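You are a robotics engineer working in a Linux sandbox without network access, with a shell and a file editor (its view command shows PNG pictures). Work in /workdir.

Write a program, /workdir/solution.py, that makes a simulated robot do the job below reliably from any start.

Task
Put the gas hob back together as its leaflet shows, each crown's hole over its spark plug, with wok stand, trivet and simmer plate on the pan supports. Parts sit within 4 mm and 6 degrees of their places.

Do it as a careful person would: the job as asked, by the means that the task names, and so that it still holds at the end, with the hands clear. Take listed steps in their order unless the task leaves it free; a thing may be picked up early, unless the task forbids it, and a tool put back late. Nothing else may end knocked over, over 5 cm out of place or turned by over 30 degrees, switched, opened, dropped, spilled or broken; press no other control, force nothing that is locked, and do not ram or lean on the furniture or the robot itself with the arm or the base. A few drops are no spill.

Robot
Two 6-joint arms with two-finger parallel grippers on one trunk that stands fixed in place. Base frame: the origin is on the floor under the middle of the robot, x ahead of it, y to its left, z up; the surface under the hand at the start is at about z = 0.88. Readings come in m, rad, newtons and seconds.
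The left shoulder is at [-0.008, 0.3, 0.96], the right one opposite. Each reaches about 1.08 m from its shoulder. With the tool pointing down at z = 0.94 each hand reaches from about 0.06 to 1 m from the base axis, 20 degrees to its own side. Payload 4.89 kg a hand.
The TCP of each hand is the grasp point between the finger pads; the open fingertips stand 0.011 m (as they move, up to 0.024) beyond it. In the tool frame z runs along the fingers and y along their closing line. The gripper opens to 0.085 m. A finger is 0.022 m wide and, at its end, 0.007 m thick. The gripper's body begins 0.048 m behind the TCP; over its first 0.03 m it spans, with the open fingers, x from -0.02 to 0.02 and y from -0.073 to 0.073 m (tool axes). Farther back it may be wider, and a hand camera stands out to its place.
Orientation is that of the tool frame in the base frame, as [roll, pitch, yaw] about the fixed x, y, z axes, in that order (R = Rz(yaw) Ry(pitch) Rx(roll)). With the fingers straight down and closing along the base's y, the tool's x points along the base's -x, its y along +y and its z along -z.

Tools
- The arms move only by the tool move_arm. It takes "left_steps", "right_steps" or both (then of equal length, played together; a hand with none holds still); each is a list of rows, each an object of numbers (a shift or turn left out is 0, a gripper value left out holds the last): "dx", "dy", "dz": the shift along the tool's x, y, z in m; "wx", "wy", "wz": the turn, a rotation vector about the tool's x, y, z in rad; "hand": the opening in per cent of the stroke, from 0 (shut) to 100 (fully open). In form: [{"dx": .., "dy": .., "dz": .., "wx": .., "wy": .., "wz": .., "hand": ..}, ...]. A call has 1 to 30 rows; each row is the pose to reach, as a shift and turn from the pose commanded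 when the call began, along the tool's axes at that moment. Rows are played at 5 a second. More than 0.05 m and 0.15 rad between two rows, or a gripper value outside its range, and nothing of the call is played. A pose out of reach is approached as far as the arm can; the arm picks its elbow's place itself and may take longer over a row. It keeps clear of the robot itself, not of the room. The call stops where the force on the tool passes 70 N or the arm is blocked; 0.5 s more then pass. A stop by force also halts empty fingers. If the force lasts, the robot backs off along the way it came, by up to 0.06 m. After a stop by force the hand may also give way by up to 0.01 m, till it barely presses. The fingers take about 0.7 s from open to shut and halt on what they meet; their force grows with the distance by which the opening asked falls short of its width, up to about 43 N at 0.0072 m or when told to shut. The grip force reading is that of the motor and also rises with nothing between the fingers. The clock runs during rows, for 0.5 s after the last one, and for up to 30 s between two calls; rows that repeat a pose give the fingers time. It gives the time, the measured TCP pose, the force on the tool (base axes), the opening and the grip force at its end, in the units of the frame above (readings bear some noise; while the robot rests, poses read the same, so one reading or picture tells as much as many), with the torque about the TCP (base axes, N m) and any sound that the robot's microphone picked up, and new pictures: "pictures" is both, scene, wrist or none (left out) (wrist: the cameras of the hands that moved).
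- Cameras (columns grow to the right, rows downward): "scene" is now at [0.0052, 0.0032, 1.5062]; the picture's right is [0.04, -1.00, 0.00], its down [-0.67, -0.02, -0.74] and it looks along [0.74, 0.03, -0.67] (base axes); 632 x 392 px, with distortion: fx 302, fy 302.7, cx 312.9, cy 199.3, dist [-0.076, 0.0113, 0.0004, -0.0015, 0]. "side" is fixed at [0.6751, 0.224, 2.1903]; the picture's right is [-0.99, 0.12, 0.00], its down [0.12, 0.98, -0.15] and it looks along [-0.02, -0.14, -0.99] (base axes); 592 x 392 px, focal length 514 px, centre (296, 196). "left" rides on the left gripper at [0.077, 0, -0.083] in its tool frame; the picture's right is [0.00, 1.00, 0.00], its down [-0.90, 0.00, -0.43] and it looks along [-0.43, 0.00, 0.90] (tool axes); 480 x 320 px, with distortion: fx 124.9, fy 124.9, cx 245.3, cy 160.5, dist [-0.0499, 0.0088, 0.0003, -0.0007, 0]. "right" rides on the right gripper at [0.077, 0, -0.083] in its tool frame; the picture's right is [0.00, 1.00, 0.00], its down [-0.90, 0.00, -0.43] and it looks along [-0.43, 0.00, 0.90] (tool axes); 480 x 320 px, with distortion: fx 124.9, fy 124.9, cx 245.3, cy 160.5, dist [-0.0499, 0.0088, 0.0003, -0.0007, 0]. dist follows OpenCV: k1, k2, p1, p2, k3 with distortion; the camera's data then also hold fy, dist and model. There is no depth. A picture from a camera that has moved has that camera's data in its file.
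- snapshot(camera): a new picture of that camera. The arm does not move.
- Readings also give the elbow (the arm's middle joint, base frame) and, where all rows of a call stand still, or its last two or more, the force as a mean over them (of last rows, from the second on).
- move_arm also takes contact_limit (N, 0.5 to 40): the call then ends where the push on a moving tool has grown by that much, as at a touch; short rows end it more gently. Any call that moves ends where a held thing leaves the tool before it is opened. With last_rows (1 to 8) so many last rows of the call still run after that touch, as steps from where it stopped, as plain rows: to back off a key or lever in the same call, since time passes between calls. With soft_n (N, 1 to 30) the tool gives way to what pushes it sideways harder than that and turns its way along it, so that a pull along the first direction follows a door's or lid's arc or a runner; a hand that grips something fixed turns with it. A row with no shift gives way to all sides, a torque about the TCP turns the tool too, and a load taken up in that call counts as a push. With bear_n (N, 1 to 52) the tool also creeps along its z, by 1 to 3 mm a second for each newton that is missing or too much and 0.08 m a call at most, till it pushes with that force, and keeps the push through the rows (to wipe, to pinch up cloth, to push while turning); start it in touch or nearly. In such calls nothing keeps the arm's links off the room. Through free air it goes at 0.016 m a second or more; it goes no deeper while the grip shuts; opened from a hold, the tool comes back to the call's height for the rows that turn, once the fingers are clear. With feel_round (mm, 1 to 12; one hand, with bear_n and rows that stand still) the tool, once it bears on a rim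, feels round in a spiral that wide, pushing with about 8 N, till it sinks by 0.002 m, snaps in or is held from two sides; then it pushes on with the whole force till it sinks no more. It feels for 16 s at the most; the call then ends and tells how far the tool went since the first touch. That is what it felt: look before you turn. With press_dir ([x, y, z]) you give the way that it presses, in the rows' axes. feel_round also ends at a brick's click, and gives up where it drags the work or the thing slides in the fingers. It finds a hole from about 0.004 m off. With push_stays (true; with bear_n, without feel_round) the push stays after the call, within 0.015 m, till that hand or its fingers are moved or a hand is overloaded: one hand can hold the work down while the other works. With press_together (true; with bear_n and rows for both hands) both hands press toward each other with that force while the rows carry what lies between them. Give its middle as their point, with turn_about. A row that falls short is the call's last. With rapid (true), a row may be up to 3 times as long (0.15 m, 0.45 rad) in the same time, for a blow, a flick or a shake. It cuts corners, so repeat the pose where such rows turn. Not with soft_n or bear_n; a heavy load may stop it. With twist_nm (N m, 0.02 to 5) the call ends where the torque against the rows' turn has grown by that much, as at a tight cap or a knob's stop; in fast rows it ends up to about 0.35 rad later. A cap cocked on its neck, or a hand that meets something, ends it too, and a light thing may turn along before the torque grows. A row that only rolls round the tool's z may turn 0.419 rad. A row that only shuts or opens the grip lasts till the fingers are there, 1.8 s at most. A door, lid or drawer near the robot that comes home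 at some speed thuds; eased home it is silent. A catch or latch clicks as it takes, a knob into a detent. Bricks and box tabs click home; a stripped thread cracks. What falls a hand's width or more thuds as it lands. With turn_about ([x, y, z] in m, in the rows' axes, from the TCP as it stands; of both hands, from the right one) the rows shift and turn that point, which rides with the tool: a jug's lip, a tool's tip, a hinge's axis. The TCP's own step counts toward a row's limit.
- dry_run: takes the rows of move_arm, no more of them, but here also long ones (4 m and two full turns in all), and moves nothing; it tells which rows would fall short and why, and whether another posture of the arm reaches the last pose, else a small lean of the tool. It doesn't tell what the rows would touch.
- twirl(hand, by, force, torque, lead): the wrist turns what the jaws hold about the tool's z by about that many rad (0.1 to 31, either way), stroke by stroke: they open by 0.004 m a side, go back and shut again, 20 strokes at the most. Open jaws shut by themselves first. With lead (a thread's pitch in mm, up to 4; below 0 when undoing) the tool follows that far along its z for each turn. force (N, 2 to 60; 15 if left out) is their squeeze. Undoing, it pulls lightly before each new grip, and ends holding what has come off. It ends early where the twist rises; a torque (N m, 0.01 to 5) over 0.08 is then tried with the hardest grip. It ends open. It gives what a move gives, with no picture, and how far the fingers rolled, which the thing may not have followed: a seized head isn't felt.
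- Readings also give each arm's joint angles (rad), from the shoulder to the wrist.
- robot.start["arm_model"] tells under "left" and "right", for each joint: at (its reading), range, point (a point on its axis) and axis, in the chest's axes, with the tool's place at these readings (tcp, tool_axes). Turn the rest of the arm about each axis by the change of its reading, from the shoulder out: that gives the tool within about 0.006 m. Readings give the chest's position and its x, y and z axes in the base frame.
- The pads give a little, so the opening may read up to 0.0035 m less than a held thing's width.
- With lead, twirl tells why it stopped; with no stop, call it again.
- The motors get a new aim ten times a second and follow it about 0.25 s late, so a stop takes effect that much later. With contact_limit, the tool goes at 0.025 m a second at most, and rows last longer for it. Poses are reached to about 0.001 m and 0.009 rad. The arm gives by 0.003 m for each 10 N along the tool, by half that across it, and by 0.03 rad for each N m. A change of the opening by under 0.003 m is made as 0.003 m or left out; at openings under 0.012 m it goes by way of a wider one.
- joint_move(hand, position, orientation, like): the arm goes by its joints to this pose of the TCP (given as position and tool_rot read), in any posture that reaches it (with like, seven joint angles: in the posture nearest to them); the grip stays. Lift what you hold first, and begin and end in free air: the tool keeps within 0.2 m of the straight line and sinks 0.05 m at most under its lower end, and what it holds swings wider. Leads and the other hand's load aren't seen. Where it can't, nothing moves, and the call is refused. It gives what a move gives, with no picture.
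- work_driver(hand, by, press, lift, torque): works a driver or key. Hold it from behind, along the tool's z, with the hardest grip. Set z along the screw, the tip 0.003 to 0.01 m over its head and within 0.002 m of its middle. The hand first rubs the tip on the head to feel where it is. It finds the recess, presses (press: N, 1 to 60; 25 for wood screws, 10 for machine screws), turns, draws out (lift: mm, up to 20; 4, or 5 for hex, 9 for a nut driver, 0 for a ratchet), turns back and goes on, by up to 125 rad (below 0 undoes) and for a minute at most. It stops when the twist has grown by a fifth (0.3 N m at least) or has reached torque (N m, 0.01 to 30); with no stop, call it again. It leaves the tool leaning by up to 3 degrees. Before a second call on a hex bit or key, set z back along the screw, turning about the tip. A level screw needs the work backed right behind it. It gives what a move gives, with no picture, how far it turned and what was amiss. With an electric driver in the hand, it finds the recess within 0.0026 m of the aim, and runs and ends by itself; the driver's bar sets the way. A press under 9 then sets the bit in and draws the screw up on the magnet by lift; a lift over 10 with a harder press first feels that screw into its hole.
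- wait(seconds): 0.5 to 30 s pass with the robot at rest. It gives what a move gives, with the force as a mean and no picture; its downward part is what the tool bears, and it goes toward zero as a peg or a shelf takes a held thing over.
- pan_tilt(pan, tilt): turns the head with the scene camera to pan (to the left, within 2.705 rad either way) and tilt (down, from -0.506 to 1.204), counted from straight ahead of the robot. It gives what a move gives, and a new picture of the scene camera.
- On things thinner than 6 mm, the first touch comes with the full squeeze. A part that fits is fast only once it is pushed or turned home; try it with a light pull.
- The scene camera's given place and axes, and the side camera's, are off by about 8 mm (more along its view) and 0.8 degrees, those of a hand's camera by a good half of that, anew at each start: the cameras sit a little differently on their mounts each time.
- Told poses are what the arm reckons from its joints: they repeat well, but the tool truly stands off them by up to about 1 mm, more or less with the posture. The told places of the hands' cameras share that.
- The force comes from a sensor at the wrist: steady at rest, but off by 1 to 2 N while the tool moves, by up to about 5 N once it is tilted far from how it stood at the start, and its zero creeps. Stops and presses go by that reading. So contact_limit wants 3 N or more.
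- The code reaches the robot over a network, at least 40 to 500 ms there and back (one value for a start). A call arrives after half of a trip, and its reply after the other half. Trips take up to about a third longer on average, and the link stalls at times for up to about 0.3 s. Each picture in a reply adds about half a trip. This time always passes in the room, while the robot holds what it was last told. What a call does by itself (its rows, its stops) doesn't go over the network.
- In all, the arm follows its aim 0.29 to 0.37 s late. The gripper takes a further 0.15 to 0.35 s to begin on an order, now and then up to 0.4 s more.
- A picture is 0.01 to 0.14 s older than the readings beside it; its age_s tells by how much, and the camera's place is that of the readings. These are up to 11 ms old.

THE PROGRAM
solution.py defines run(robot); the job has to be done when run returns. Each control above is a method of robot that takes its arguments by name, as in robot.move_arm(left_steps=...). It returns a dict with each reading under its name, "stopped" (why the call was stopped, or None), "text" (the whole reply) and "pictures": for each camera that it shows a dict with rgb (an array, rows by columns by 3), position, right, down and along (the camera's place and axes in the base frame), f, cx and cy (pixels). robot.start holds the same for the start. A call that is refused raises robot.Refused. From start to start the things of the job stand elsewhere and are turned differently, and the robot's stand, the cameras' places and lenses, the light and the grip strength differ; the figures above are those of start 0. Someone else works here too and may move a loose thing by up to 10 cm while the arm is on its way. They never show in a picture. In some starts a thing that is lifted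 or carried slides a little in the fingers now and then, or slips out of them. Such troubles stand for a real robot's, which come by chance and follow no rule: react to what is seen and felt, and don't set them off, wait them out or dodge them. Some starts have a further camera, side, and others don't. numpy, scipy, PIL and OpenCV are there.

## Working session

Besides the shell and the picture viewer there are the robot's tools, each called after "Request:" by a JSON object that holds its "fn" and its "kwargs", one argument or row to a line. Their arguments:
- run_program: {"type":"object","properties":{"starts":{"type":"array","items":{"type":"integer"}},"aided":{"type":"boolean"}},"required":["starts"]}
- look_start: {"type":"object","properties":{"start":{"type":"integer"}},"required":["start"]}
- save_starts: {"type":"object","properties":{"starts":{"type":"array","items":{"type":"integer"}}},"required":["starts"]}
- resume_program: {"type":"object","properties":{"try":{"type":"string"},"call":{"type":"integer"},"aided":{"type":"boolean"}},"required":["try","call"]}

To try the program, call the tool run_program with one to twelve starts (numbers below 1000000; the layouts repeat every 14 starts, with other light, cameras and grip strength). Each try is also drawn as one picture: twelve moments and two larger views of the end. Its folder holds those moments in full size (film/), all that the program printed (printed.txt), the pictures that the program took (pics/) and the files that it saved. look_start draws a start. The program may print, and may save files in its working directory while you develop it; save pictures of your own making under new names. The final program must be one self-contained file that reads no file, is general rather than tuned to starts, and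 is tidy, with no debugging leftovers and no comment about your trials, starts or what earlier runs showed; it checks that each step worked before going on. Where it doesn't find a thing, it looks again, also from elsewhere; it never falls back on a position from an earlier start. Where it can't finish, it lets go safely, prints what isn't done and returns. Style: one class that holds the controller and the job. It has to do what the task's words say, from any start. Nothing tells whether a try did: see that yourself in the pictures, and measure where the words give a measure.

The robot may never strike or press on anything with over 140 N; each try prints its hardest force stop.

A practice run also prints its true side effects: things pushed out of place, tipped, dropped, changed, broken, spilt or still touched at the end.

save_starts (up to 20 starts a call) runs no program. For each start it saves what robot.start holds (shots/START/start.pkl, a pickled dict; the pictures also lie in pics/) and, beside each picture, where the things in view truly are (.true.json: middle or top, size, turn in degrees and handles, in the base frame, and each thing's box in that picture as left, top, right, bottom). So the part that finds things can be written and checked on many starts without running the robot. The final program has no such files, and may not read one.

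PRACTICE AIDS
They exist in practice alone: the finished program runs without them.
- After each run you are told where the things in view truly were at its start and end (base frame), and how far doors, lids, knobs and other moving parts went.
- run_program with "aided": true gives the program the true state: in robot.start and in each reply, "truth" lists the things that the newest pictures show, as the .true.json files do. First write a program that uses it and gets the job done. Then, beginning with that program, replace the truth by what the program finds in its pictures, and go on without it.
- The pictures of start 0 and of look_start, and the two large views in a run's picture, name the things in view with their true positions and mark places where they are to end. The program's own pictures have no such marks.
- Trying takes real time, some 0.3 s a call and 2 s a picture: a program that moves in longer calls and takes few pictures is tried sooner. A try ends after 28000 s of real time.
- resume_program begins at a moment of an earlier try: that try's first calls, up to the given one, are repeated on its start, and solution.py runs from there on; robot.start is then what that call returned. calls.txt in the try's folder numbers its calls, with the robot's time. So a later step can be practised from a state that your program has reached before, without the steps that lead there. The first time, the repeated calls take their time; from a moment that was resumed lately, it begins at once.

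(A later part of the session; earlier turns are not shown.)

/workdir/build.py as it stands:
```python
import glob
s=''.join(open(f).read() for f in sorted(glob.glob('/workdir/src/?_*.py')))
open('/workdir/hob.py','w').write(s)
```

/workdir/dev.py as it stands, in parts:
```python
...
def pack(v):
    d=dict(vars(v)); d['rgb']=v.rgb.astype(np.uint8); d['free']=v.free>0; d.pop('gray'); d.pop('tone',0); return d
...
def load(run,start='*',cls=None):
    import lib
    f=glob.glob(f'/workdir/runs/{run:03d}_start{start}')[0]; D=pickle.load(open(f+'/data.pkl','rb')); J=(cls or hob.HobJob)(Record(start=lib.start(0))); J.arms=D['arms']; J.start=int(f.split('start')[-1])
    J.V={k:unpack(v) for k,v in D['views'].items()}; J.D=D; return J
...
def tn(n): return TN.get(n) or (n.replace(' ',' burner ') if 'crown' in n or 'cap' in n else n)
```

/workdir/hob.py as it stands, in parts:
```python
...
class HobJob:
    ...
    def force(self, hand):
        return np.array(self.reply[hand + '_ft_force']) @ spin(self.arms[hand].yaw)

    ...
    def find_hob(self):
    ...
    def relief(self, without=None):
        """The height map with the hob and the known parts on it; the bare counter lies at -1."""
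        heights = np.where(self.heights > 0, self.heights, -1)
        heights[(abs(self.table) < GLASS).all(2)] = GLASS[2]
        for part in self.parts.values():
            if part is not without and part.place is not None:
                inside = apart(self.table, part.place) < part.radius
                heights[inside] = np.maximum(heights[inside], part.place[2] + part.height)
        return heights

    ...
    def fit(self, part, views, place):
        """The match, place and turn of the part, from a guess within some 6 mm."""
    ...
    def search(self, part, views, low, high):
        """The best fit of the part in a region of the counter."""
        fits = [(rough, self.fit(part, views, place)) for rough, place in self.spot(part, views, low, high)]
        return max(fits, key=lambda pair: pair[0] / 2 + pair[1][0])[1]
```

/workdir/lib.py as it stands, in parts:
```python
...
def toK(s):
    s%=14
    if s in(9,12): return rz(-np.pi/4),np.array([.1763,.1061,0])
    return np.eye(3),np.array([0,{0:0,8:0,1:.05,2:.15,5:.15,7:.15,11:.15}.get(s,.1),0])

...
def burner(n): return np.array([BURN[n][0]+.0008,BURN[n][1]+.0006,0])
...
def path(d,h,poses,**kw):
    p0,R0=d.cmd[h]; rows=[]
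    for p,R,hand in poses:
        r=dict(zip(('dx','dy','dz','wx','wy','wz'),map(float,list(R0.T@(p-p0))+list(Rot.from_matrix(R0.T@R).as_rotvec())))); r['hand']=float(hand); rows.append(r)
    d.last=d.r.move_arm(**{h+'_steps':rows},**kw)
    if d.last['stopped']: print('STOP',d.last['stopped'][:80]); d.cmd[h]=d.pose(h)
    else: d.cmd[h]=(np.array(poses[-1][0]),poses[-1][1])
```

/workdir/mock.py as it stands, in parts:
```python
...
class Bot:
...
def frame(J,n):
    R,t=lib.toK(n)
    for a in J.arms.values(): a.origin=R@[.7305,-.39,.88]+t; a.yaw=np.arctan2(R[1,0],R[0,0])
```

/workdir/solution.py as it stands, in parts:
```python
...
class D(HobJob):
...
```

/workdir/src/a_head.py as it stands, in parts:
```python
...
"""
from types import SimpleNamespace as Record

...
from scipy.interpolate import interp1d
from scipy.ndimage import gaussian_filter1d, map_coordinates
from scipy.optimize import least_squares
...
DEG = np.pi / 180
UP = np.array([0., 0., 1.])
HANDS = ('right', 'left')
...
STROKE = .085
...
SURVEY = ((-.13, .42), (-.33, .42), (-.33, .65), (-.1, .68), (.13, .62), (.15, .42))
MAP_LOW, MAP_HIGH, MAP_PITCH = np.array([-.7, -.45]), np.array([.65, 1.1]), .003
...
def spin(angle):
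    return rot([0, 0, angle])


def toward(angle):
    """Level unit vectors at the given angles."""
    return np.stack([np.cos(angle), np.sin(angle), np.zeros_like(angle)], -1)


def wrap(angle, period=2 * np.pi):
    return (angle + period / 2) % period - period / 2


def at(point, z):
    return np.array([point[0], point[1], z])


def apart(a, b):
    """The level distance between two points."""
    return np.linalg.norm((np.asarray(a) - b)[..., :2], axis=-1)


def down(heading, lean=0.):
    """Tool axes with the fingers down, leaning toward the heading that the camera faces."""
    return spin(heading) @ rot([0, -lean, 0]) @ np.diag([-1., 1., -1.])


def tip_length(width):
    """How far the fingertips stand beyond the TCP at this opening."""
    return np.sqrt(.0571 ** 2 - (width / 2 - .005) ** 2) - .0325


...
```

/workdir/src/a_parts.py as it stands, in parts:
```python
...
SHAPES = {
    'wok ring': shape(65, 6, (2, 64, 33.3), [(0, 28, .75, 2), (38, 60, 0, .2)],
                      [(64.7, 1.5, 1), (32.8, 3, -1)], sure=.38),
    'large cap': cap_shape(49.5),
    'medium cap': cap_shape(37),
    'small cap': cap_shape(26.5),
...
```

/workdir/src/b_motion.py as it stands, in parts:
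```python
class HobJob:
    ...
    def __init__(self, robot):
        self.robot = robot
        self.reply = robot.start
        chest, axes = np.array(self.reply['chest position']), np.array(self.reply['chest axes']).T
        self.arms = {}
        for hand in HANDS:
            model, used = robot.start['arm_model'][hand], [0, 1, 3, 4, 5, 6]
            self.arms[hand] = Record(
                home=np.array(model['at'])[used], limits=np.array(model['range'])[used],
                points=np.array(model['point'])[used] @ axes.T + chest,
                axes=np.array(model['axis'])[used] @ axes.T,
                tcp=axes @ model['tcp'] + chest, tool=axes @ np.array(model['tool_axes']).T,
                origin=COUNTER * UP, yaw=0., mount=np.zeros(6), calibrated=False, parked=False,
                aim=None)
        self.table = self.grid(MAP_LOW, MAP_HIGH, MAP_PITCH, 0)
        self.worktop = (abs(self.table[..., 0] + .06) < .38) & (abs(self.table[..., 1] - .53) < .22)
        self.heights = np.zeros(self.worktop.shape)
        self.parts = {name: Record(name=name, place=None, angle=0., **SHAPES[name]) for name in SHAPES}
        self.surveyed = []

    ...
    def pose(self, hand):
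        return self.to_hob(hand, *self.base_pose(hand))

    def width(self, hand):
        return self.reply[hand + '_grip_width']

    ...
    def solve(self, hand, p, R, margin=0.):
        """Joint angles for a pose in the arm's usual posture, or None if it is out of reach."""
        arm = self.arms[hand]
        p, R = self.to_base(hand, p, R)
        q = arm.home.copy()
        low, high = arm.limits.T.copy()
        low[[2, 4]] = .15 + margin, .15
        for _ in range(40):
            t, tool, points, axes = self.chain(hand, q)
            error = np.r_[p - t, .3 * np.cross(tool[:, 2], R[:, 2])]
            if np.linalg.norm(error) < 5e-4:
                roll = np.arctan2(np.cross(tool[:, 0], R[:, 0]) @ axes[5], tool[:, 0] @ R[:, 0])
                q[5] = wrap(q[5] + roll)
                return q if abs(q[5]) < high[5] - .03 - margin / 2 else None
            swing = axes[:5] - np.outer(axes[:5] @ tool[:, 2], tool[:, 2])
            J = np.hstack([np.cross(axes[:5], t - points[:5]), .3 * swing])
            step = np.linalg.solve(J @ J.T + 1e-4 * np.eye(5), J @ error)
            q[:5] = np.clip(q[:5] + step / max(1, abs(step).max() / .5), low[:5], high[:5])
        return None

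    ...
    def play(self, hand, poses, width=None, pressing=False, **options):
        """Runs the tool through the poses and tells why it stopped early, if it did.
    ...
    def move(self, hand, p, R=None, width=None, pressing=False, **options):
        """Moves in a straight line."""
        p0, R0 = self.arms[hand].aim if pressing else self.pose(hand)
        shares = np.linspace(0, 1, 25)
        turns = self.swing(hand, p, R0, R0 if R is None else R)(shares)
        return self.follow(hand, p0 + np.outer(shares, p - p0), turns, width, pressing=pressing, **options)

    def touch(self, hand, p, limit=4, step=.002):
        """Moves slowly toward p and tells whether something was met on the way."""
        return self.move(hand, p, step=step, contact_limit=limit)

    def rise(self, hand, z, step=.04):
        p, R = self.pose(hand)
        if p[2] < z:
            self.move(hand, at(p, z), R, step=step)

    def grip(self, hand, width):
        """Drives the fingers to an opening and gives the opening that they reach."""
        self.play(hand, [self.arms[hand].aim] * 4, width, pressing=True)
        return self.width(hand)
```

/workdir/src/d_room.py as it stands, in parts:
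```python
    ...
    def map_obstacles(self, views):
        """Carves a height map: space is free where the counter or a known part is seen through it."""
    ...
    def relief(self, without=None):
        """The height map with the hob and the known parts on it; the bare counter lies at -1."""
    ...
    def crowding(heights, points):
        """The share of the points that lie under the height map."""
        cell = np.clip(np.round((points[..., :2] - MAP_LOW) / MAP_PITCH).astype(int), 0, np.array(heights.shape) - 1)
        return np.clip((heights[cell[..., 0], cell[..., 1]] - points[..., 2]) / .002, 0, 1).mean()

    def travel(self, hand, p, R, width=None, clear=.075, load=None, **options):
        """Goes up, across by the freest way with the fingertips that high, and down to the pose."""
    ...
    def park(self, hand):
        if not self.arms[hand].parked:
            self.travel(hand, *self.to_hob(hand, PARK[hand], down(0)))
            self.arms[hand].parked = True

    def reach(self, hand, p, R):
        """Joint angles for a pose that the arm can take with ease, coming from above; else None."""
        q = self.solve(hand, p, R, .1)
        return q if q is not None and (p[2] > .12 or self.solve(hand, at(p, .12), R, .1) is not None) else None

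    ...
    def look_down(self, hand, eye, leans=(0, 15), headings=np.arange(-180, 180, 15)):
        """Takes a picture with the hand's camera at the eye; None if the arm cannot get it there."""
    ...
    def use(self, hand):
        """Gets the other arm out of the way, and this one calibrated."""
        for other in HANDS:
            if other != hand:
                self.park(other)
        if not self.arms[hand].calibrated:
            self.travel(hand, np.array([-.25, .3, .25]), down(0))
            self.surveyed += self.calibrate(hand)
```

```bash
cd /workdir && cat >> src/a_parts.py <<'E'

def hold(width, opening, tip, squeeze=0, release=None, radius=0, bearings=range(0, 360, 10),
         leans=(0, 8, -8, 15, -15, 22, -22), inset=4, wedge=0):
    """How a part is gripped, from sizes in mm and angles in degrees.

    The fingers close along a radius, on the point at that radius and one of the bearings, with
    their low corner at the height tip and that point inset from the corner. A part too wide for
    them is wedged between the open fingers by pushing that much deeper.
    """
    corners = []
    for bearing, side, lean in product(bearings, (90, -90) if radius else (90,), leans):
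        R = down((bearing + side) * DEG, lean * DEG)
        corner = np.array([11 * np.sign(lean), 0, 1e3 * tip_length(width / 1e3)])
        middle = corner - [inset * np.sign(lean), 0, 0]
        corners.append((3e-5 * abs(lean), at(radius * toward(bearing * DEG) - R @ middle, tip - R[2] @ corner) / 1e3, R))
    return Record(width=width / 1e3, opening=opening / 1e3, squeeze=squeeze / 1e3, tip=tip / 1e3,
                  release=(release or opening) / 1e3, wedge=wedge / 1e3, poses=corners)


def duty(burner, seat, hold, angle=0, slack=2, after=None):
    """Where a part belongs: over which point, at what height (mm) and turn (degrees)."""
    return dict(goal=at(burner, seat / 1e3), goal_angle=angle * DEG, hold=hold, slack=slack / 1e3, after=after)


WOK, MEDIUM, LARGE, SMALL = np.array([(-.0751, .1633), (.1258, .1505), (.1236, -.162), (-.077, -.1625)])
SIDES = [side + shift for side in (0, 90, 180, 270) for shift in (-8, 0, 8)]
CROWNS = {
    'small crown': duty(SMALL, 7, hold(47.7, 57, 9), -15.6),
    'medium crown': duty(MEDIUM, 10, hold(64.8, 74, 8), -28),
    'large crown': duty(LARGE, 11, hold(85, 85, 14, 85, leans=(10, -10, 16, -16), inset=13, wedge=19), -21),
    'wok crown': duty(WOK, 13, hold(40, 52, 16, leans=(0, 8, -8)), -87),
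}
CAPS = {
    'small cap': duty(SMALL, 26, hold(53.1, 60, .5, 49), slack=1.2),
    'medium cap': duty(MEDIUM, 26, hold(74.1, 81, .5, 70), slack=1.2),
    'wok ring': duty(WOK, 33, hold(32.4, 42, .5, 24, 38, radius=49.5, leans=(0,)), slack=1.2),
    'wok cap': duty(WOK, 34, hold(46.5, 53.5, .5, 42.5), slack=1.2, after='wok ring'),
}
LARGE_CAP = {'large cap': duty(LARGE, 27, None, slack=1.2)}
ACCESSORIES = {
    'simmer plate': duty(LARGE, 51, hold(55, 64, 12.8, radius=82.5, bearings=(0,), leans=(0,)), 136, 9),
    'trivet': duty(SMALL, 47, hold(8.7, 24, 7, radius=46, bearings=SIDES, leans=(0, 10, -10)), 0, 9),
    'wok stand': duty(WOK + (.0017, .0058), 47, hold(9.6, 28, 8, radius=71.5, bearings=SIDES, leans=(0, 10, -10)), -1, 9),
}
DUTIES = {**CROWNS, **CAPS, **LARGE_CAP, **ACCESSORIES}

E
cat > src/f_carry.py <<'E'

    def survey(self, hand, parts):
        """Looks over the counter from several stations and notes where the parts lie."""
        self.rise(hand, .29)
        views = [self.look_down(hand, at(station, .4), (-15, 0, 15), (-90, -150, 90, 0)) for station in SURVEY]
        views = [view for view in views if view is not None]
        for part in parts:
            score, place, angle = self.search(part, views, (-.45, .3), (.28, .8))
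            if score > part.sure / 2:
                part.place, part.angle = place, angle
        return views

    def look_at(self, hand, part, place):
        """A close view of the part, taken from straight above if the arm can."""
        eye = place + UP * max(.135, part.height + .03 + 1.7 * part.radius)
        for shift in ((0, 0, 0), (-.03, 0, .02), (-.07, -.02, .04), (-.1, -.04, .08)):
            view = self.look_down(hand, eye + shift)
            if view is not None:
                return view
        raise RuntimeError(f'the {hand} camera cannot get near the {part.name}')

    def locate(self, hand, part):
        """Measures the part from close by, and looks for it if it is no longer where it was."""
        for _ in range(4):
            guess, view = part.place, self.look_at(hand, part, part.place)
            fits = self.fit(part, [view], guess), self.search(part, [view], guess[:2] - .12, guess[:2] + .12)
            score, place, angle = max(fits, key=lambda fit: fit[0])
            if score < part.sure:
                self.survey(hand, [part])
                continue
            part.place, part.angle = place, angle
            if apart(place, guess) < .02:
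                return view
        raise RuntimeError(f'the {part.name} is not to be found')

    # ------------------------------------------------------------------ carrying a part

    def stopovers(self, part):
        """Free spots of the counter within reach of an arm that also reaches the part's burner."""
        hands = [hand for hand in HANDS if self.reach(hand, part.goal, down(0)) is not None]
        room = distance_transform_edt(self.worktop & (self.relief(part) < 0)) * MAP_PITCH - part.radius
        room, table = room[::5, ::5].ravel(), self.table[::5, ::5].reshape(-1, 3)
        spots = []
        for k in np.argsort(.1 * apart(table, part.goal) - np.minimum(room, .03)):
            if room[k] > .008 and all(apart(table[k], spot) > .04 for spot in [part.place, *spots]):
                if any(self.solve(hand, table[k] + .12 * UP, down(0), .2) is not None for hand in hands):
                    spots.append(table[k])
            if len(spots) == 3:
                break
        return spots

    def plan(self, part):
        """The cheapest way to carry the part to its place, or else to a stopover."""
        heights, cloud = self.relief(part), self.cloud(part.hold.opening, 300)
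        turns = np.arange(-180, 180, 30) * DEG
        if part.fold:
            turns = wrap(part.goal_angle - part.angle + np.arange(part.fold) * 2 * np.pi / part.fold)
        legs = [(1e-4 * abs(turn), part.goal, turn) for turn in turns]
        detour = .002 * (1 + 4 * part.stops)
        legs += [(detour + 1e-4 * (k + abs(turn)), spot, turn)
                 for k, spot in enumerate(self.stopovers(part)) for turn in np.arange(-180, 180, 60) * DEG]
        picks = [(cost, spin(part.angle) @ p, spin(part.angle) @ R) for cost, p, R in part.hold.poses]
        picks = [(cost + self.crowding(heights, part.place + p + cloud @ R.T), p, R) for cost, p, R in picks]
        best = Record(cost=.03, hand=None)
        for cost, p, R in sorted(picks, key=lambda pick: pick[0]):
            for hand in HANDS:
                start = cost + 3e-4 * (hand != self.hand)
                if start >= best.cost or self.reach(hand, part.place + p, R) is None:
                    continue
                for extra, goal, turn in legs:
                    put = goal + spin(turn) @ p, spin(turn) @ R
                    if start + extra < best.cost:
                        total = start + extra + self.crowding(heights, put[0] + cloud @ put[1].T)
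                        if total < best.cost and self.reach(hand, *put) is not None:
                            best = Record(cost=total, hand=hand, offset=p, axes=R, goal=goal, turn=turn)
        return best

    def approach(self, part):
        """Brings the open fingers over the part, checks that it is still there, and gives the plan."""
        way, view = self.plan(part), None
        while way.hand and (view is None or view.hand != way.hand):
            self.use(way.hand)
            view = self.locate(way.hand, part)
            way = self.plan(part)
        if not way.hand:
            raise RuntimeError(f'no arm can get at the {part.name}')
        hover = part.place + way.offset + UP * (part.height - part.hold.tip + .018)
        self.travel(way.hand, hover, way.axes, part.hold.opening, pictures='wrist')
        last = self.view(way.hand)
        score, place, _ = self.fit(part, [last], part.place)
        if score < .6 * part.sure or apart(place, part.place) > .004:
            raise RuntimeError(f'the {part.name} has been moved')
        part.place = self.fit(part, [view, last], part.place)[1]
        return way

    def note_obstacle(self, hand):
        """Enters in the height map that something stands under the fingertips."""
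        (p, R), width = self.pose(hand), self.width(hand)
        for side in (1, -1):
            tip = p + R @ [0, side * (width / 2 + .004), tip_length(width)]
            near = apart(self.table, tip) < .005
            self.heights[near] = np.maximum(self.heights[near], tip[2])

    def take(self, part, way):
        """Grips the part and lifts it off the counter."""
        hand, hold, p, R = way.hand, part.hold, part.place + way.offset, way.axes
        closing = tip_length(hold.width) - tip_length(hold.opening)
        self.move(hand, p + UP * (part.height - hold.tip + .003), R)
        if hold.wedge:
            self.move(hand, p - hold.wedge * UP, step=.004)
        elif hold.tip < .002:
            self.touch(hand, p - UP * (closing + .005), 3)
            floor = self.pose(hand)[0][2] + closing + hold.tip
            if floor > p[2] + .003:
                self.note_obstacle(hand)
                raise RuntimeError(f'something is in the way of the fingers at the {part.name}')
            self.move(hand, at(p, floor), R)
        elif self.touch(hand, p, step=.004) and self.pose(hand)[0][2] > p[2] + .002:
            self.note_obstacle(hand)
            raise RuntimeError(f'something is in the way of the fingers at the {part.name}')
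        if not hold.wedge:
            self.grip(hand, hold.squeeze)
        way.offset = at(way.offset, self.pose(hand)[0][2] - part.place[2])
        if not self.holds(hand, part):
            raise RuntimeError(f'the fingers missed the {part.name}')
        self.held = part
        self.move(hand, part.place + way.offset + .02 * UP, R, step=.004)

    def holds(self, hand, part):
        if part.hold.wedge:
            return self.width(hand) > STROKE + .0004
        return abs(self.width(hand) - part.hold.width) < .003

    def put(self, part, way, goal, turn):
        """Carries the held part to the goal and sets it down, feeling round if it rests too high."""
        hand, p, R = way.hand, goal + spin(turn) @ way.offset, spin(turn) @ way.axes
        ring = part.radius * toward(np.linspace(0, 2 * np.pi, 24)) - way.offset
        self.travel(hand, p + .03 * UP, R, clear=max(goal[2] + .06, .075), load=ring @ way.axes, pictures='wrist')
        self.view(hand)
        if not self.holds(hand, part):
            raise RuntimeError(f'the {part.name} has slipped out')
        self.move(hand, p + .014 * UP, R)
        self.touch(hand, p - .008 * UP)
        if goal is part.goal and self.pose(hand)[0][2] > p[2] + part.slack:
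            self.play(hand, [self.pose(hand)] * 3, bear_n=7, feel_round=4, press_dir=(-R[2]).tolist())
        proud = self.pose(hand)[0][2] - p[2]
        if proud > part.slack + .002:
            raise RuntimeError(f'the {part.name} does not go down')
        self.release(hand, part, goal is part.goal)
        part.place, part.angle = goal, part.angle + turn

    def release(self, hand, part, seated):
        p, R = self.pose(hand)
        self.held = None
        if not part.hold.wedge:
            self.grip(hand, part.hold.release)
        elif seated:
            p = p - .025 * at(R[:, 2], 0) / np.linalg.norm(R[:2, 2])
            self.move(hand, p, R, step=.003)
        else:
            self.grip(hand, STROKE - .012)
        self.move(hand, p + .025 * UP, R, step=.006)

    def carry(self, part):
        """Takes the part to its place, or to a stopover on the way there."""
        way = self.way = self.approach(part)
        self.take(part, way)
        self.put(part, way, way.goal, way.turn)
        if way.goal is part.goal:
            self.check(way.hand, part)
        else:
            part.stops += 1

    def check(self, hand, part):
        view = self.look_at(hand, part, part.goal)
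        score, place, angle = self.fit(part, [view], part.goal)
        self.note('check', part.name, round(score, 2), (place - part.goal)[:2] * 1e3, wrap(angle - part.goal_angle, 2 * np.pi / max(1, part.fold)) / DEG)
        part.done = True

    def recover(self):
        """After a step has failed: puts a held part back where it came from and gets the hand clear."""
        hand, part = self.hand, self.held
        if part is not None and self.holds(hand, part):
            self.rise(hand, self.pose(hand)[0][2] + .02, .006)
            self.put(part, self.way, part.place, 0.)
        self.held = None
        p, R = self.pose(hand)
        self.move(hand, p, R, min(self.width(hand) + .007, STROKE))
        self.move(hand, p + .03 * UP, R, step=.01)

    # ------------------------------------------------------------------ the job

    def prepare(self):
        self.find_hob()
        self.use('left' if self.solve('left', np.array([0, .45, .1]), down(0), .1) is not None else 'right')
        views = self.survey(self.hand, self.parts.values())
        self.map_obstacles(self.surveyed + views)

    def fit_all(self, names):
        """Fits the parts, always the one first that is easiest to get at."""
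        parts = [self.parts[name] for name in names]
        for _ in range(6 * len(parts)):
            ready = [part for part in parts if not part.done and (not part.after or self.parts[part.after].done)]
            if not ready:
                return
            part = min(ready, key=lambda part: self.plan(part).cost + .002 * part.failures)
            try:
                self.carry(part)
            except RuntimeError as trouble:
                self.note('TROUBLE', trouble)
                part.failures += 1
                self.recover()
        raise RuntimeError('too many failures')
E
python - <<'E'
s=open('/workdir/src/a_head.py').read()
s=s.replace("from types import","from itertools import product\nfrom types import").replace("import gaussian_filter1d,","import distance_transform_edt, gaussian_filter1d,")
open('/workdir/src/a_head.py','w').write(s)
s=open('/workdir/src/b_motion.py').read()
s=s.replace("self.parts = {name: Record(name=name, place=None, angle=0., **SHAPES[name]) for name in SHAPES}",
"self.parts = {name: Record(name=name, place=None, angle=0., done=False, stops=0, failures=0,\n                                   **SHAPES[name], **DUTIES[name]) for name in SHAPES}\n        self.hand, self.held, self.way = None, None, None")
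s=s.replace("""        for _ in range(40):
            t, tool""","""        misses = [np.inf] * 4
        for _ in range(40):
            t, tool""").replace("""            if np.linalg.norm(error) < 5e-4:
""","""            misses.append(np.linalg.norm(error))
            if misses[-1] > .9 * misses[-5]:
                break
            if misses[-1] < 5e-4:
""")
open('/workdir/src/b_motion.py','w').write(s)
s=open('/workdir/src/d_room.py').read()
s=s.replace("""                self.park(other)
""","""                self.park(other)
        self.hand = hand
""")
open('/workdir/src/d_room.py','w').write(s)
E
python build.py; cat > t13.py <<'E'
"plans on all layouts with truth places"
from mock import *
import json,time,sys
def truth(n):
    R,t=lib.toK(n); T={}
    for f in glob.glob(f'/workdir/shots/{n}/**/*.true.json',recursive=True):
        d=json.load(open(f)); d=d['things'] if isinstance(d,dict) else d
        for x in d:
            if 'centre' in x: T[x['name']]=(R.T@(np.array(x['centre'])-t)-[.7305,-.39,.88],np.radians(x.get('yaw',0))-np.arctan2(R[1,0],R[0,0]))
    return T
H0=load(34,14).D['heights']
def setup(n,cls=HobJob):
    J=cls(Bot(n)); frame(J,n); T=truth(n); J.hand='right' if n in(9,12) else 'left'; J.heights=H0.copy()
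    for a in J.arms.values(): a.calibrated=True
    for k,P in J.parts.items():
        c,y=T[tn(k)]
        if 'simmer' in k: y=y-134*DEG; c=c-.013*toward(y)
        P.place,P.angle=at(c,0),y; J.heights[apart(J.table,c)<P.radius+.02]=0
    J.heights[(J.heights<.04)&(J.table[...,0]<-.17)]=0
    return J
if __name__=='__main__':
  for n in map(int,sys.argv[1:]):
    J=setup(n); t0=time.time(); out=[]
    for names in(CROWNS,CAPS,ACCESSORIES):
        parts=[J.parts[k] for k in names]
        for it in range(8):
            ready=[p for p in parts if not p.done and (not p.after or J.parts[p.after].done)]
            if not ready: break
            P,w=min(((p,J.plan(p)) for p in ready),key=lambda x:x[1].cost)
            if not w.hand: out.append('FAIL '+str([p.name for p in ready])); break
            J.hand=w.hand; P.done=w.goal is P.goal; P.place=w.goal; P.angle+=w.turn; P.stops+=1
            out.append(f"{P.name[0]}{P.name.split()[-1][:2]}:{w.hand[0]}{int(np.degrees(np.arccos(min(1,-w.axes[2,2])))+.5)}/{w.cost*1e3:.1f}"+('' if P.done else f'->{w.goal[0]:.2f},{w.goal[1]:.2f}'))
    print(n,int(time.time()-t0),' '.join(out))
E
python t13.py 0 2 9
```

```text
0 17 wcr:l8/0.3 scr:r0/0.3 lcr:r10/0.5 mcr:l8/2.5->0.02,0.48 mcr:r0/0.5 mca:r0/0.0 sca:r8/0.2 wri:r0/1.1 wca:r0/2.0->-0.10,0.38 wca:r0/10.0->-0.14,0.38 wca:r22/10.5 ttr:r0/0.0 wst:r0/0.0 spl:r0/0.2
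2 23 wcr:l0/0.0 scr:r8/0.5 mcr:l0/2.3->-0.17,0.48 mcr:r0/0.6 lcr:l10/2.6->-0.22,0.54 lcr:r10/0.8 mca:r15/0.5 wri:r0/1.1 wca:l0/2.3->-0.10,0.38 sca:l15/2.4->-0.17,0.36 sca:r0/0.3 wca:r0/10.0->-0.14,0.38 wca:r22/10.5 wst:r0/0.0 ttr:r0/0.0 spl:r0/0.2
9 10 wcr:r0/0.0 scr:r0/0.0 mcr:r0/0.2 lcr:r10/0.5 mca:r0/0.0 sca:r0/0.0 wri:r0/1.1 wca:r0/2.0->-0.10,0.38 wca:r0/10.0->-0.14,0.38 wca:r22/10.5 wst:r0/0.0 ttr:r0/0.0 spl:r0/0.2
```

```bash
cd /workdir && python - <<'E'
s=open('/workdir/src/d_room.py').read()
s=s.replace('''        """The height map with the hob and the known parts on it; the bare counter lies at -1."""
''','''        """The height map with the hob and the known parts on it; the bare counter lies at -1.

        For handling a part, that part is left out, and so are those it may have to rest on.
        """
''').replace("if part is not without and part.place is not None:","if part is not without and part.place is not None and not (without and part.done):")
open('/workdir/src/d_room.py','w').write(s)
s=open('/workdir/src/a_parts.py').read()
s=s.replace("hold(46.5, 53.5, .5, 42.5)","hold(46.5, 53.5, .5, 42.5, 50, leans=(0,))")
open('/workdir/src/a_parts.py','w').write(s)
E
python build.py; cat > devjob.py <<'E'
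from dev import *
import inspect, traceback, warnings, time
warnings.simplefilter('ignore')
def f(v,k=1e3,d=1): return '('+' '.join(f'{x*k:.{d}f}' for x in v)+')'
class D(HobJob):
    def __init__(s,robot):
        super().__init__(robot); s.V={}; s.T={}; s.cur=None; s.L=open('log.txt','w',buffering=1); s.t0=time.time()
    def where(s):
        return '/'.join([x.function for x in inspect.stack(0) if x.filename.endswith('hob.py') and x.function not in('play','follow','move','fit_all','carry','run','<listcomp>','look_down')][::-1][-3:])
    def tr(s,name,hand=None):
        t={t['name']:t for t in s.reply.get('truth',[]) if 'size' in t}.get(tn(name))
        if not t: return '-'
        c=s.K(t['centre']); y=t['yaw']-np.degrees(s.kyaw)
        return f"{f(c)} y{y:.0f} t{t['tilt']}"
    def K(s,c):
        if not hasattr(s,'kyaw'):
            import lib; s.n=int(os.getcwd().split('start')[-1]); s.KR,s.Kt=lib.toK(s.n); s.kyaw=np.arctan2(s.KR[1,0],s.KR[0,0])
        return s.KR.T@(np.array(c)-s.Kt)-[.7305,-.39,.88]
    def note(s,*a):
        txt=' '.join(f(x,1) if isinstance(x,np.ndarray) else f'{x:.2f}' if isinstance(x,(float,np.floating)) else str(x) for x in a)
        s.L.write(f"{s.reply['time']:.0f} ## {txt} | {s.tr(s.cur) if s.cur else ''}\n")
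    def play(s,hand,poses,width=None,pressing=False,**o):
        r=super().play(hand,poses,width,pressing,**o); p,R=s.pose(hand)
        s.L.write(f"{s.reply['time']:.0f} {hand[0]} {s.where()} {f(p)} dz{(p[2]-poses[-1][0][2])*1e3:.1f} w{s.width(hand)*1e3:.1f} F{f(s.force(hand),1,0)} {s.tr(s.cur) if s.cur else ''} {'FEEL '+s.reply['text'].split(chr(10))[0][:90] if 'feel_round' in o else ''}{'TOUCH' if r and 'changed by' in r else r or ''}{' SHORT' if not r and np.linalg.norm(p-poses[-1][0])>.006 else ''}\n")
        return r
    def view(s,name):
        v=super().view(name); v.truth={t['name']:t for t in s.reply.get('truth',[]) if 'size' in t}; v.time=s.reply['time']; s.V[f"{len(s.V):03d} {s.cur} {s.where()}"]=pack(v); return v
    def carry(s,part):
        s.cur=part.name; s.note('CARRY',part.name,part.place*1e3); return super().carry(part)
    def take(s,part,w):
        s.note('take',w.hand,'cost',w.cost*1e3,'lean',np.degrees(np.arccos(min(1,-w.axes[2,2]))),'seen',part.place*1e3,part.angle/DEG,'to',w.goal*1e3,w.turn/DEG); return super().take(part,w)
    def fit_glass(s,h,V):
        e=super().fit_glass(h,V); a=s.arms[h]; s.note('cal',h,len(V),e,s.K(a.origin)*1e3,(a.yaw-s.kyaw)/DEG); return e
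    def dump(s):
        s.note('real',time.time()-s.t0); pickle.dump(dict(arms=s.arms,views=s.V,heights=s.heights),open('data.pkl','wb'))
def go(robot,body,cls=D):
    J=cls(robot)
    try: body(J)
    except Exception: print(traceback.format_exc()[-700:])
    finally: J.dump()
E
cat > solution.py <<'E'
import sys,os; sys.path.insert(0,'/workdir')
from devjob import *
def body(J):
    J.prepare(); J.fit_all(CROWNS); J.fit_all(CAPS)
def run(robot): go(robot,body)
E
```

```text
(no output)
```

Request:
{"fn": "run_program", "kwargs": {
  "starts": [0,2],
  "aided": true
}}

```text
start 0: the program ran to its end; ended at 526 s after 167 calls; force stops 0; side effects: none; picture: runs/035_start0/film.png
truly, at the start (base frame, m): medium burner crown middle [0.909, 0.172, 0.889], turned 86.0 degrees; medium burner cap middle [0.809, -0.062, 0.882], turned -90.0 degrees; wok burner crown middle [0.665, 0.255, 0.891], turned -98.0 degrees; wok centre cap middle [0.613, 0.06, 0.882], turned -90.0 degrees; wok burner ring middle [0.615, -0.028, 0.883], turned -90.0 degrees; large burner crown middle [0.795, 0.094, 0.889], turned -153.0 degrees; large burner cap middle [0.738, -0.013, 0.882], turned -90.0 degrees; small burner crown middle [0.536, 0.148, 0.89], turned -10.0 degrees; small burner cap middle [0.839, -0.002, 0.882], turned -90.0 degrees; left pan support middle [1.031, -0.28, 1.077], turned -89.0 degrees; right pan support middle [1.031, -0.56, 1.078], turned -90.0 degrees; wok stand middle [0.4, 0.252, 0.901], turned -77.0 degrees; brass trivet middle [0.454, 0.015, 0.888], turned -93.0 degrees; simmer plate middle [0.364, 0.103, 0.89], turned 133.0 degrees
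truly, at the end (base frame, m): medium burner crown middle [0.856, -0.239, 0.9], turned -27.0 degrees; medium burner cap middle [0.855, -0.24, 0.91], turned -91.0 degrees; wok burner crown middle [0.656, -0.227, 0.904], turned -88.0 degrees; wok centre cap middle [0.656, -0.226, 0.916], turned -90.0 degrees; wok burner ring middle [0.656, -0.226, 0.916], turned -89.0 degrees; large burner crown middle [0.855, -0.553, 0.9], turned -18.0 degrees; large burner cap middle [0.738, -0.013, 0.882], turned -90.0 degrees; small burner crown middle [0.654, -0.551, 0.897], turned -17.0 degrees; small burner cap middle [0.653, -0.552, 0.908], turned -90.0 degrees; left pan support middle [1.031, -0.28, 1.077], turned -89.0 degrees; right pan support middle [1.031, -0.56, 1.078], turned -90.0 degrees; wok stand middle [0.4, 0.252, 0.901], turned -77.0 degrees; brass trivet middle [0.454, 0.015, 0.888], turned -93.0 degrees; simmer plate middle [0.364, 0.103, 0.89], turned 133.0 degrees; large burner knob middle [0.533, -0.57, 0.896], turned to 0.0 degrees (shut 0.0, open 270.0); small burner knob middle [0.533, -0.51, 0.896], turned to 0.0 degrees (shut 0.0, open 270.0)
truly, parts that move: large burner knob turns from 0 (shut) to 270 (open) degrees: 0 at the start, 0 to 0 on the way, 0 at the end; small burner knob turns from 0 (shut) to 270 (open) degrees: 0 at the start, 0 to 0 on the way, 0 at the end; medium burner knob turns from 0 (shut) to 270 (open) degrees: 0 at the start, 0 to 0 on the way, 0 at the end; wok burner knob turns from 0 (shut) to 270 (open) degrees: 0 at the start, 0 to 0 on the way, 0 at the end; top pan unit pan drawer slides from 0 (shut) to 475 (open) mm: 0 at the start, 0 to 0 on the way, 0 at the end

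start 2: the program ran to its end; ended at 497 s after 176 calls; force stops 0; side effects: none; picture: runs/035_start2/film.png
truly, at the start (base frame, m): medium burner crown middle [0.91, 0.338, 0.889], turned -175.0 degrees; medium burner cap middle [0.827, 0.098, 0.882], turned -94.0 degrees; wok burner crown middle [0.65, 0.443, 0.891], turned -89.0 degrees; wok centre cap middle [0.54, 0.42, 0.882], turned 8.0 degrees; wok burner ring middle [0.615, 0.122, 0.883], turned -90.0 degrees; large burner crown middle [0.795, 0.243, 0.889], turned -153.0 degrees; large burner cap middle [0.738, 0.137, 0.882], turned -90.0 degrees; small burner crown middle [0.546, 0.322, 0.89], turned -12.0 degrees; small burner cap middle [0.938, 0.244, 0.882], turned -148.0 degrees; left pan support middle [1.031, -0.13, 1.077], turned -89.0 degrees; right pan support middle [1.031, -0.411, 1.078], turned -90.0 degrees; wok stand middle [0.346, 0.406, 0.901], turned -80.0 degrees; brass trivet middle [0.47, 0.172, 0.888], turned -106.0 degrees; simmer plate middle [0.347, 0.233, 0.89], turned 135.0 degrees; soap bar middle [0.66, 0.293, 0.893], turned -36.0 degrees; medium burner knob middle [0.533, -0.24, 0.896], turned to 0.0 degrees (shut 0.0, open 270.0)
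truly, at the end (base frame, m): medium burner crown middle [0.857, -0.09, 0.9], turned -28.0 degrees; medium burner cap middle [0.827, 0.098, 0.882], turned -94.0 degrees; wok burner crown middle [0.656, -0.077, 0.904], turned -87.0 degrees; wok centre cap middle [0.54, 0.42, 0.882], turned 8.0 degrees; wok burner ring middle [0.615, 0.122, 0.883], turned -90.0 degrees; large burner crown middle [0.505, 0.294, 0.889], turned -158.0 degrees; large burner cap middle [0.738, 0.137, 0.882], turned -90.0 degrees; small burner crown middle [0.654, -0.403, 0.897], turned -16.0 degrees; small burner cap middle [0.938, 0.244, 0.882], turned -148.0 degrees; left pan support middle [1.031, -0.13, 1.077], turned -89.0 degrees; right pan support middle [1.031, -0.411, 1.078], turned -90.0 degrees; wok stand middle [0.346, 0.406, 0.901], turned -80.0 degrees; brass trivet middle [0.47, 0.172, 0.888], turned -106.0 degrees; simmer plate middle [0.347, 0.233, 0.89], turned 135.0 degrees; glass jar middle [0.954, 0.139, 0.944], turned -90.0 degrees; dark wooden spoon middle [0.952, 0.113, 0.99], turned -163.0 degrees
truly, parts that move: medium burner knob turns from 0 (shut) to 270 (open) degrees: 0 at the start, 0 to 0 on the way, 0 at the end; large burner knob turns from 0 (shut) to 270 (open) degrees: 0 at the start, 0 to 0 on the way, 0 at the end; small burner knob turns from 0 (shut) to 270 (open) degrees: 0 at the start, 0 to 0 on the way, 0 at the end; wok burner knob turns from 0 (shut) to 270 (open) degrees: 0 at the start, 0 to 0 on the way, 0 at the end; top pan unit pan drawer slides from 0 (shut) to 475 (open) mm: 0 at the start, 0 to 0 on the way, 0 at the end
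Traceback (most recent call last):
  File "/workdir/devjob.py", line 38, in go
    try: body(J)
         ~~~~^^^
  File "solution.py", line 4, in body
    J.prepare(); J.fit_all(CROWNS); J.fit_all(CAPS)
                 ~~~~~~~~~^^^^^^^^
  File "/workdir/hob.py", line 946, in fit_all
    raise RuntimeError('too many failures')
RuntimeError: too many failures
```

```bash
cd /workdir; wc -l hob.py; grep '##' runs/035_start0/log.txt | grep -v CARRY | cut -c1-170; echo; grep '##' runs/035_start2/log.txt | grep -v CARRY | cut -c1-170 | head -24
```

```text
946 hob.py
37 ## cal left 7 0.11 (-0.2 -0.4 0.3) 0.01 | 
79 ## take left cost 0.26 lean 8.00 seen (-65.5 645.2 0.0) 22.50 to (-75.1 163.3 13.0) 10.50 | (-65.5 645.0 11.0) y-98 t0
102 ## check wok crown 0.44 (0.5 -0.3) -1.15 | (-74.5 163.0 24.0) y-88 t0
149 ## cal right 8 0.08 (0.3 1.4 0.4) 0.17 | (-194.5 538.0 10.0) y-10 t0
157 ## take right cost 0.01 lean 0.00 seen (-194.4 537.8 0.0) 350.07 to (-77.0 -162.5 7.0) -5.67 | (-194.5 538.0 10.0) y-10 t0
192 ## TROUBLE the small crown does not go down | (-77.5 -161.0 25.0) y-15 t1
225 ## take right cost 0.53 lean 10.00 seen (64.9 483.0 0.0) 207.00 to (123.6 -162.0 11.0) 132.00 | (64.5 484.0 9.0) y-153 t0
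249 ## check large crown 0.44 (0.5 -1.5) 3.57 | (124.5 -163.0 20.0) y-18 t0
261 ## take right cost 0.01 lean 0.00 seen (-194.4 538.3 0.0) 350.07 to (-77.0 -162.5 7.0) -5.67 | (-194.5 539.0 10.0) y-10 t0
303 ## check small crown 0.60 (-0.5 1.2) -1.83 | (-76.5 -161.0 17.0) y-17 t0
318 ## take left cost 2.24 lean 8.00 seen (178.7 562.2 0.0) 85.50 to (20.0 480.0 0.0) 0.00 | (178.5 562.0 9.0) y86 t0
354 ## take right cost 0.20 lean 0.00 seen (20.0 479.5 0.0) 84.93 to (125.8 150.5 10.0) -112.93 | (19.5 480.0 9.0) y85 t0
377 ## check medium crown 0.42 (0.3 0.0) 0.07 | (125.5 151.0 20.0) y-28 t0
386 ## take right cost 0.00 lean 0.00 seen (78.8 328.0 0.0) 0.57 to (125.8 150.5 26.0) 0.00 | (78.5 328.0 2.0) y-90 t0
427 ## check medium cap 0.16 (-6.5 -5.7) 2.86 | (124.5 150.0 30.0) y-91 t0
434 ## take right cost 0.00 lean 0.00 seen (-115.0 361.1 0.0) -0.57 to (-75.1 163.3 33.0) 0.00 | (-115.5 362.0 3.0) y-90 t0
458 ## check wok ring 0.12 (-1.8 -1.2) 0.00 | (-74.5 164.0 36.0) y-89 t0
466 ## take right cost 0.00 lean 0.00 seen (-117.1 450.1 0.0) 2.29 to (-75.1 163.3 34.0) 0.00 | (-117.5 450.0 2.0) y-90 t0
490 ## check wok cap 0.40 (0.2 0.5) -5.16 | (-74.5 164.0 36.0) y-90 t3
500 ## take right cost 0.24 lean 8.00 seen (108.6 387.8 0.0) -1.15 to (-77.0 -162.5 26.0) 0.00 | (108.5 388.0 2.0) y-90 t0
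526 ## check small cap 0.12 (2.0 -0.8) -1.72 | (-77.5 -162.0 28.0) y-90 t0
526 ## real 608.43 | (-77.5 -162.0 28.0) y-90 t0

37 ## cal left 7 0.09 (1.0 0.3 0.9) 0.06 | 
84 ## take left cost 0.00 lean 0.00 seen (-80.5 683.5 0.0) 31.50 to (-75.1 163.3 13.0) 1.50 | (-80.5 683.0 11.0) y-89 t0
107 ## check wok crown 0.44 (0.5 0.2) 0.00 | (-74.5 163.0 24.0) y-87 t0
150 ## cal right 7 0.12 (0.0 -0.7 0.3) -0.00 | (-184.5 562.0 10.0) y-12 t0
159 ## take right cost 0.25 lean 8.00 seen (-184.0 562.0 0.0) 348.57 to (-77.0 -162.5 7.0) -4.17 | (-184.5 562.0 10.0) y-12 t0
183 ## check small crown 0.44 (0.5 -0.3) -0.33 | (-76.5 -163.0 17.0) y-16 t0
203 ## take left cost 2.00 lean 0.00 seen (179.5 578.1 0.0) 185.43 to (-175.0 480.0 0.0) 0.00 | (179.5 578.0 9.0) y-175 t0
245 ## take right cost 0.26 lean 0.00 seen (-173.8 479.2 0.0) 184.50 to (125.8 150.5 10.0) 147.50 | (-174.5 479.0 9.0) y-175 t0
274 ## check medium crown 0.35 (1.1 -0.7) -0.15 | (126.5 150.0 20.0) y-28 t0
290 ## take left cost 2.30 lean 10.00 seen (63.8 483.2 0.0) 207.00 to (-220.0 540.0 0.0) 0.00 | (64.5 483.0 9.0) y-153 t0
299 ## TROUBLE the large crown has slipped out | (64.5 482.0 9.0) y-153 t0
311 ## take left cost 2.30 lean 10.00 seen (64.0 481.7 0.0) 207.00 to (-220.0 540.0 0.0) 0.00 | (64.5 482.0 9.0) y-153 t0
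321 ## TROUBLE the large crown has slipped out | (63.5 481.0 9.0) y-154 t0
332 ## take left cost 2.30 lean 10.00 seen (63.2 481.2 0.0) 206.07 to (-220.0 540.0 0.0) 0.00 | (63.5 481.0 9.0) y-154 t0
342 ## TROUBLE the large crown has slipped out | (62.5 481.0 9.0) y-154 t0
354 ## take left cost 2.30 lean 10.00 seen (62.5 480.7 0.0) 206.07 to (-220.0 540.0 0.0) 0.00 | (62.5 481.0 9.0) y-154 t0
364 ## TROUBLE the large crown has slipped out | (62.5 479.0 9.0) y-155 t0
375 ## take left cost 2.30 lean 10.00 seen (62.0 479.3 0.0) 205.50 to (-220.0 540.0 0.0) 0.00 | (62.5 479.0 9.0) y-155 t0
392 ## TROUBLE stopped in row 4 (left hand): the held thing left the tool; the commanded pose is now the measured one | (-225.5 534.0 9.0) y-158 t0
401 ## TROUBLE a pose is out of reach of the left arm | (-225.5 534.0 9.0) y-158 t0
408 ## TROUBLE a pose is out of reach of the left arm | (-225.5 534.0 9.0) y-158 t0
414 ## TROUBLE a pose is out of reach of the left arm | (-225.5 534.0 9.0) y-158 t0
421 ## TROUBLE a pose is out of reach of the left arm | (-225.5 534.0 9.0) y-158 t0
428 ## TROUBLE a pose is out of reach of the left arm | (-225.5 534.0 9.0) y-158 t0
```

```bash
cd /workdir && L=runs/035_start0/log.txt; awk '($1>=157&&$1<=200)||($1>=270&&$1<=303)||($1>=395&&$1<=427)||($1>=466&&$1<=490)' $L | grep -v '##' | cut -c1-190; echo; awk '($1>=290&&$1<=299)||($1>=375&&$1<=402)' runs/035_start2/log.txt | grep -v '##'| cut -c1-150
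```

```text
157 r approach/travel (-194.8 537.0 59.8) dz0.4 w56.7 F(0 0 -1) (-194.5 538.0 10.0) y-10 t0 
159 r take (-193.8 538.4 44.3) dz-0.1 w56.7 F(-0 0 -0) (-194.5 538.0 10.0) y-10 t0 
161 r take/touch (-194.9 537.6 30.2) dz-0.2 w56.7 F(1 0 0) (-194.5 538.0 10.0) y-10 t0 
163 r take/grip (-194.9 537.6 30.4) dz-0.0 w47.1 F(1 0 0) (-195.5 538.0 10.0) y-10 t0 
165 r take (-194.0 537.6 50.1) dz-0.3 w47.1 F(0 -0 -1) (-194.5 538.0 30.0) y-10 t1 
171 r put/travel (-73.3 -161.7 67.6) dz0.2 w47.1 F(1 -0 0) (-72.5 -161.0 47.0) y-15 t1 
172 r put (-76.8 -162.9 51.9) dz0.5 w47.1 F(0 -0 -0) (-75.5 -162.0 32.0) y-16 t1 
174 r put/touch (-76.6 -162.6 45.3) dz15.9 w47.1 F(0 0 1) (-75.5 -162.0 25.0) y-16 t1 TOUCH
192 r put (-78.9 -161.9 44.6) dz-0.7 w47.1 F(-0 -4 6) (-77.5 -161.0 25.0) y-15 t1 FEEL time: 191.7
194 r recover/rise (-78.7 -160.3 61.8) dz-2.8 w47.1 F(0 0 -0) (-77.5 -159.0 42.0) y-15 t1 
199 r recover/put/travel (-192.3 538.9 60.2) dz-0.2 w47.1 F(-0 0 -1) (-192.5 540.0 40.0) y-10 t0 
200 r recover/put (-194.3 536.6 44.6) dz0.2 w47.1 F(-0 0 -0) (-194.5 537.0 24.0) y-10 t0 
275 r put/travel (-76.6 -162.9 65.6) dz-2.3 w47.1 F(-0 -1 1) (-75.5 -163.0 45.0) y-16 t0 
276 r put (-77.3 -162.3 52.2) dz0.3 w47.1 F(-0 -0 -0) (-76.5 -162.0 31.0) y-16 t0 
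278 r put/touch (-77.8 -162.7 45.3) dz15.4 w47.1 F(0 0 1) (-77.5 -162.0 25.0) y-16 t0 TOUCH
296 r put (-77.3 -159.3 40.4) dz-4.9 w47.1 F(4 -2 6) (-76.5 -160.0 20.0) y-17 t11 FEEL time: 295.8
298 r put/release/grip (-77.3 -159.3 40.4) dz-4.9 w57.3 F(-1 0 0) (-76.5 -161.0 17.0) y-17 t0 
300 r put/release (-78.3 -157.9 62.3) dz-3.1 w57.3 F(-0 -0 0) (-76.5 -161.0 17.0) y-17 t0 
303 r check/look_at/travel (-57.4 -87.8 58.8) dz-0.2 w85.2 F(0 0 0) (-76.5 -161.0 17.0) y-17 t0 
395 r take (78.8 327.5 35.3) dz-0.0 w74.1 F(-1 0 -1) (78.5 327.0 22.0) y-90 t0 
398 r put/travel (125.2 150.8 71.8) dz0.5 w74.1 F(-0 1 -1) (125.5 150.0 59.0) y-90 t0 
400 r put (125.8 150.7 54.8) dz-0.5 w74.1 F(-0 -0 -1) (126.5 150.0 42.0) y-90 t0 
402 r put/touch (125.7 150.7 42.7) dz9.4 w74.1 F(0 0 -1) (126.5 150.0 30.0) y-90 t0 TOUCH
420 r put (124.6 150.3 42.1) dz-0.6 w74.1 F(-1 -0 7) (124.5 150.0 30.0) y-91 t0 FEEL time: 419.9
423 r put/release/grip (124.6 150.3 42.1) dz-0.6 w81.6 F(0 0 -0) (124.5 150.0 30.0) y-91 t0 
425 r put/release (124.6 150.8 63.6) dz-3.5 w81.6 F(1 -0 -1) (124.5 150.0 30.0) y-91 t0 
427 r check/look_at/travel (105.3 224.6 78.9) dz0.9 w85.2 F(-1 -1 -0) (124.5 150.0 30.0) y-91 t0 
466 r approach/travel (-116.6 450.5 44.0) dz-0.6 w54.0 F(-0 -0 0) (-117.5 450.0 2.0) y-90 t0 
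468 r take (-117.6 450.2 29.9) dz0.3 w54.0 F(-1 0 -1) (-117.5 450.0 2.0) y-90 t0 
470 r take/touch (-117.4 450.6 19.8) dz4.0 w54.0 F(1 -1 1) (-117.5 450.0 2.0) y-90 t0 TOUCH
471 r take (-116.8 449.5 21.7) dz0.1 w54.0 F(0 0 1) (-117.5 450.0 2.0) y-90 t0 
474 r take/grip (-116.9 449.6 21.7) dz0.1 w46.5 F(0 -0 1) (-116.5 450.0 2.0) y-90 t0 
476 r take (-116.7 450.1 41.5) dz-0.2 w46.5 F(1 -0 -1) (-116.5 451.0 22.0) y-90 t0 
479 r put/travel (-75.3 163.0 85.3) dz-0.4 w46.5 F(-1 0 -1) (-75.5 164.0 66.0) y-90 t0 
481 r put (-75.2 163.3 69.5) dz-0.2 w46.5 F(-1 -1 0) (-75.5 164.0 50.0) y-90 t0 
483 r put/touch (-74.6 163.6 55.8) dz8.1 w46.5 F(0 -0 -0) (-74.5 164.0 36.0) y-90 t2 TOUCH
485 r put/release/grip (-74.6 163.6 55.9) dz0.1 w50.1 F(0 -0 0) (-74.5 164.0 36.0) y-90 t3 
487 r put/release (-75.0 163.4 81.3) dz0.5 w50.1 F(-1 -1 -1) (-74.5 164.0 36.0) y-90 t3 
490 r check/look_at/travel (-94.3 238.4 85.2) dz-0.8 w85.2 F(0 -1 0) (-74.5 164.0 36.0) y-90 t3 

290 l approach/travel (62.3 486.9 47.8) dz0.1 w85.1 F(-0 0 1) (64.5 483.0 9.0) y-153 t0 
291 l take (61.1 486.7 32.7) dz-0.0 w85.1 F(0 -0 1) (64.5 483.0 9.0) y-153 t0 
293 l take (62.5 486.9 26.3) dz19.0 w86.4 F(-8 2 36) (64.5 483.0 9.0) y-153 t0  SHORT
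296 l take (62.0 486.0 27.6) dz-18.7 w85.1 F(-0 -0 1) (64.5 482.0 9.0) y-153 t0  SHORT
299 l put/travel (-222.0 544.2 55.2) dz-1.1 w85.1 F(-0 0 1) (64.5 482.0 9.0) y-153 t0 
375 l approach/travel (60.4 482.7 48.0) dz0.3 w85.1 F(0 0 1) (62.5 479.0 9.0) y-155 t0 
376 l take (60.5 482.9 32.8) dz0.1 w85.1 F(0 0 1) (62.5 479.0 9.0) y-155 t0 
379 l take (60.7 482.8 26.1) dz18.8 w86.8 F(-5 1 36) (62.5 479.0 9.0) y-155 t0  SHORT
381 l take (59.7 482.3 26.6) dz-19.5 w86.8 F(0 -0 0) (61.5 479.0 10.0) y-155 t0  SHORT
385 l put/travel (-221.9 543.4 56.4) dz0.3 w86.4 F(-0 0 -0) (-219.5 540.0 40.0) y-155 t0 
386 l put (-221.7 543.5 40.4) dz0.3 w86.4 F(0 0 0) (-219.5 540.0 24.0) y-155 t0 
389 l put/touch (-221.2 543.3 25.9) dz7.8 w86.4 F(1 0 1) (-219.5 540.0 9.0) y-155 t0 TOUCH
391 l put/release/grip (-219.0 544.5 33.3) dz7.4 w72.8 F(3 2 16) (-222.5 537.0 10.0) y-158 t4  SHORT
392 l put/release (-223.7 542.4 42.7) dz-8.2 w73.5 F(0 0 0) (-225.5 534.0 9.0) y-158 t0 stopped in row 4 (left hand): the held thing left the tool; th
394 l recover (-223.6 542.4 43.1) dz0.4 w80.4 F(0 0 0) (-225.5 534.0 9.0) y-158 t0 
396 l recover (-223.7 542.4 72.4) dz-0.3 w80.4 F(0 0 0) (-225.5 534.0 9.0) y-158 t0 
401 l locate/look_at/travel (81.7 405.3 51.4) dz-0.6 w85.1 F(0 -0 0) (-225.5 534.0 9.0) y-158 t0 
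402 l recover (81.7 405.4 51.4) dz0.0 w85.1 F(0 -0 0) (-225.5 534.0 9.0) y-158 t0 
```

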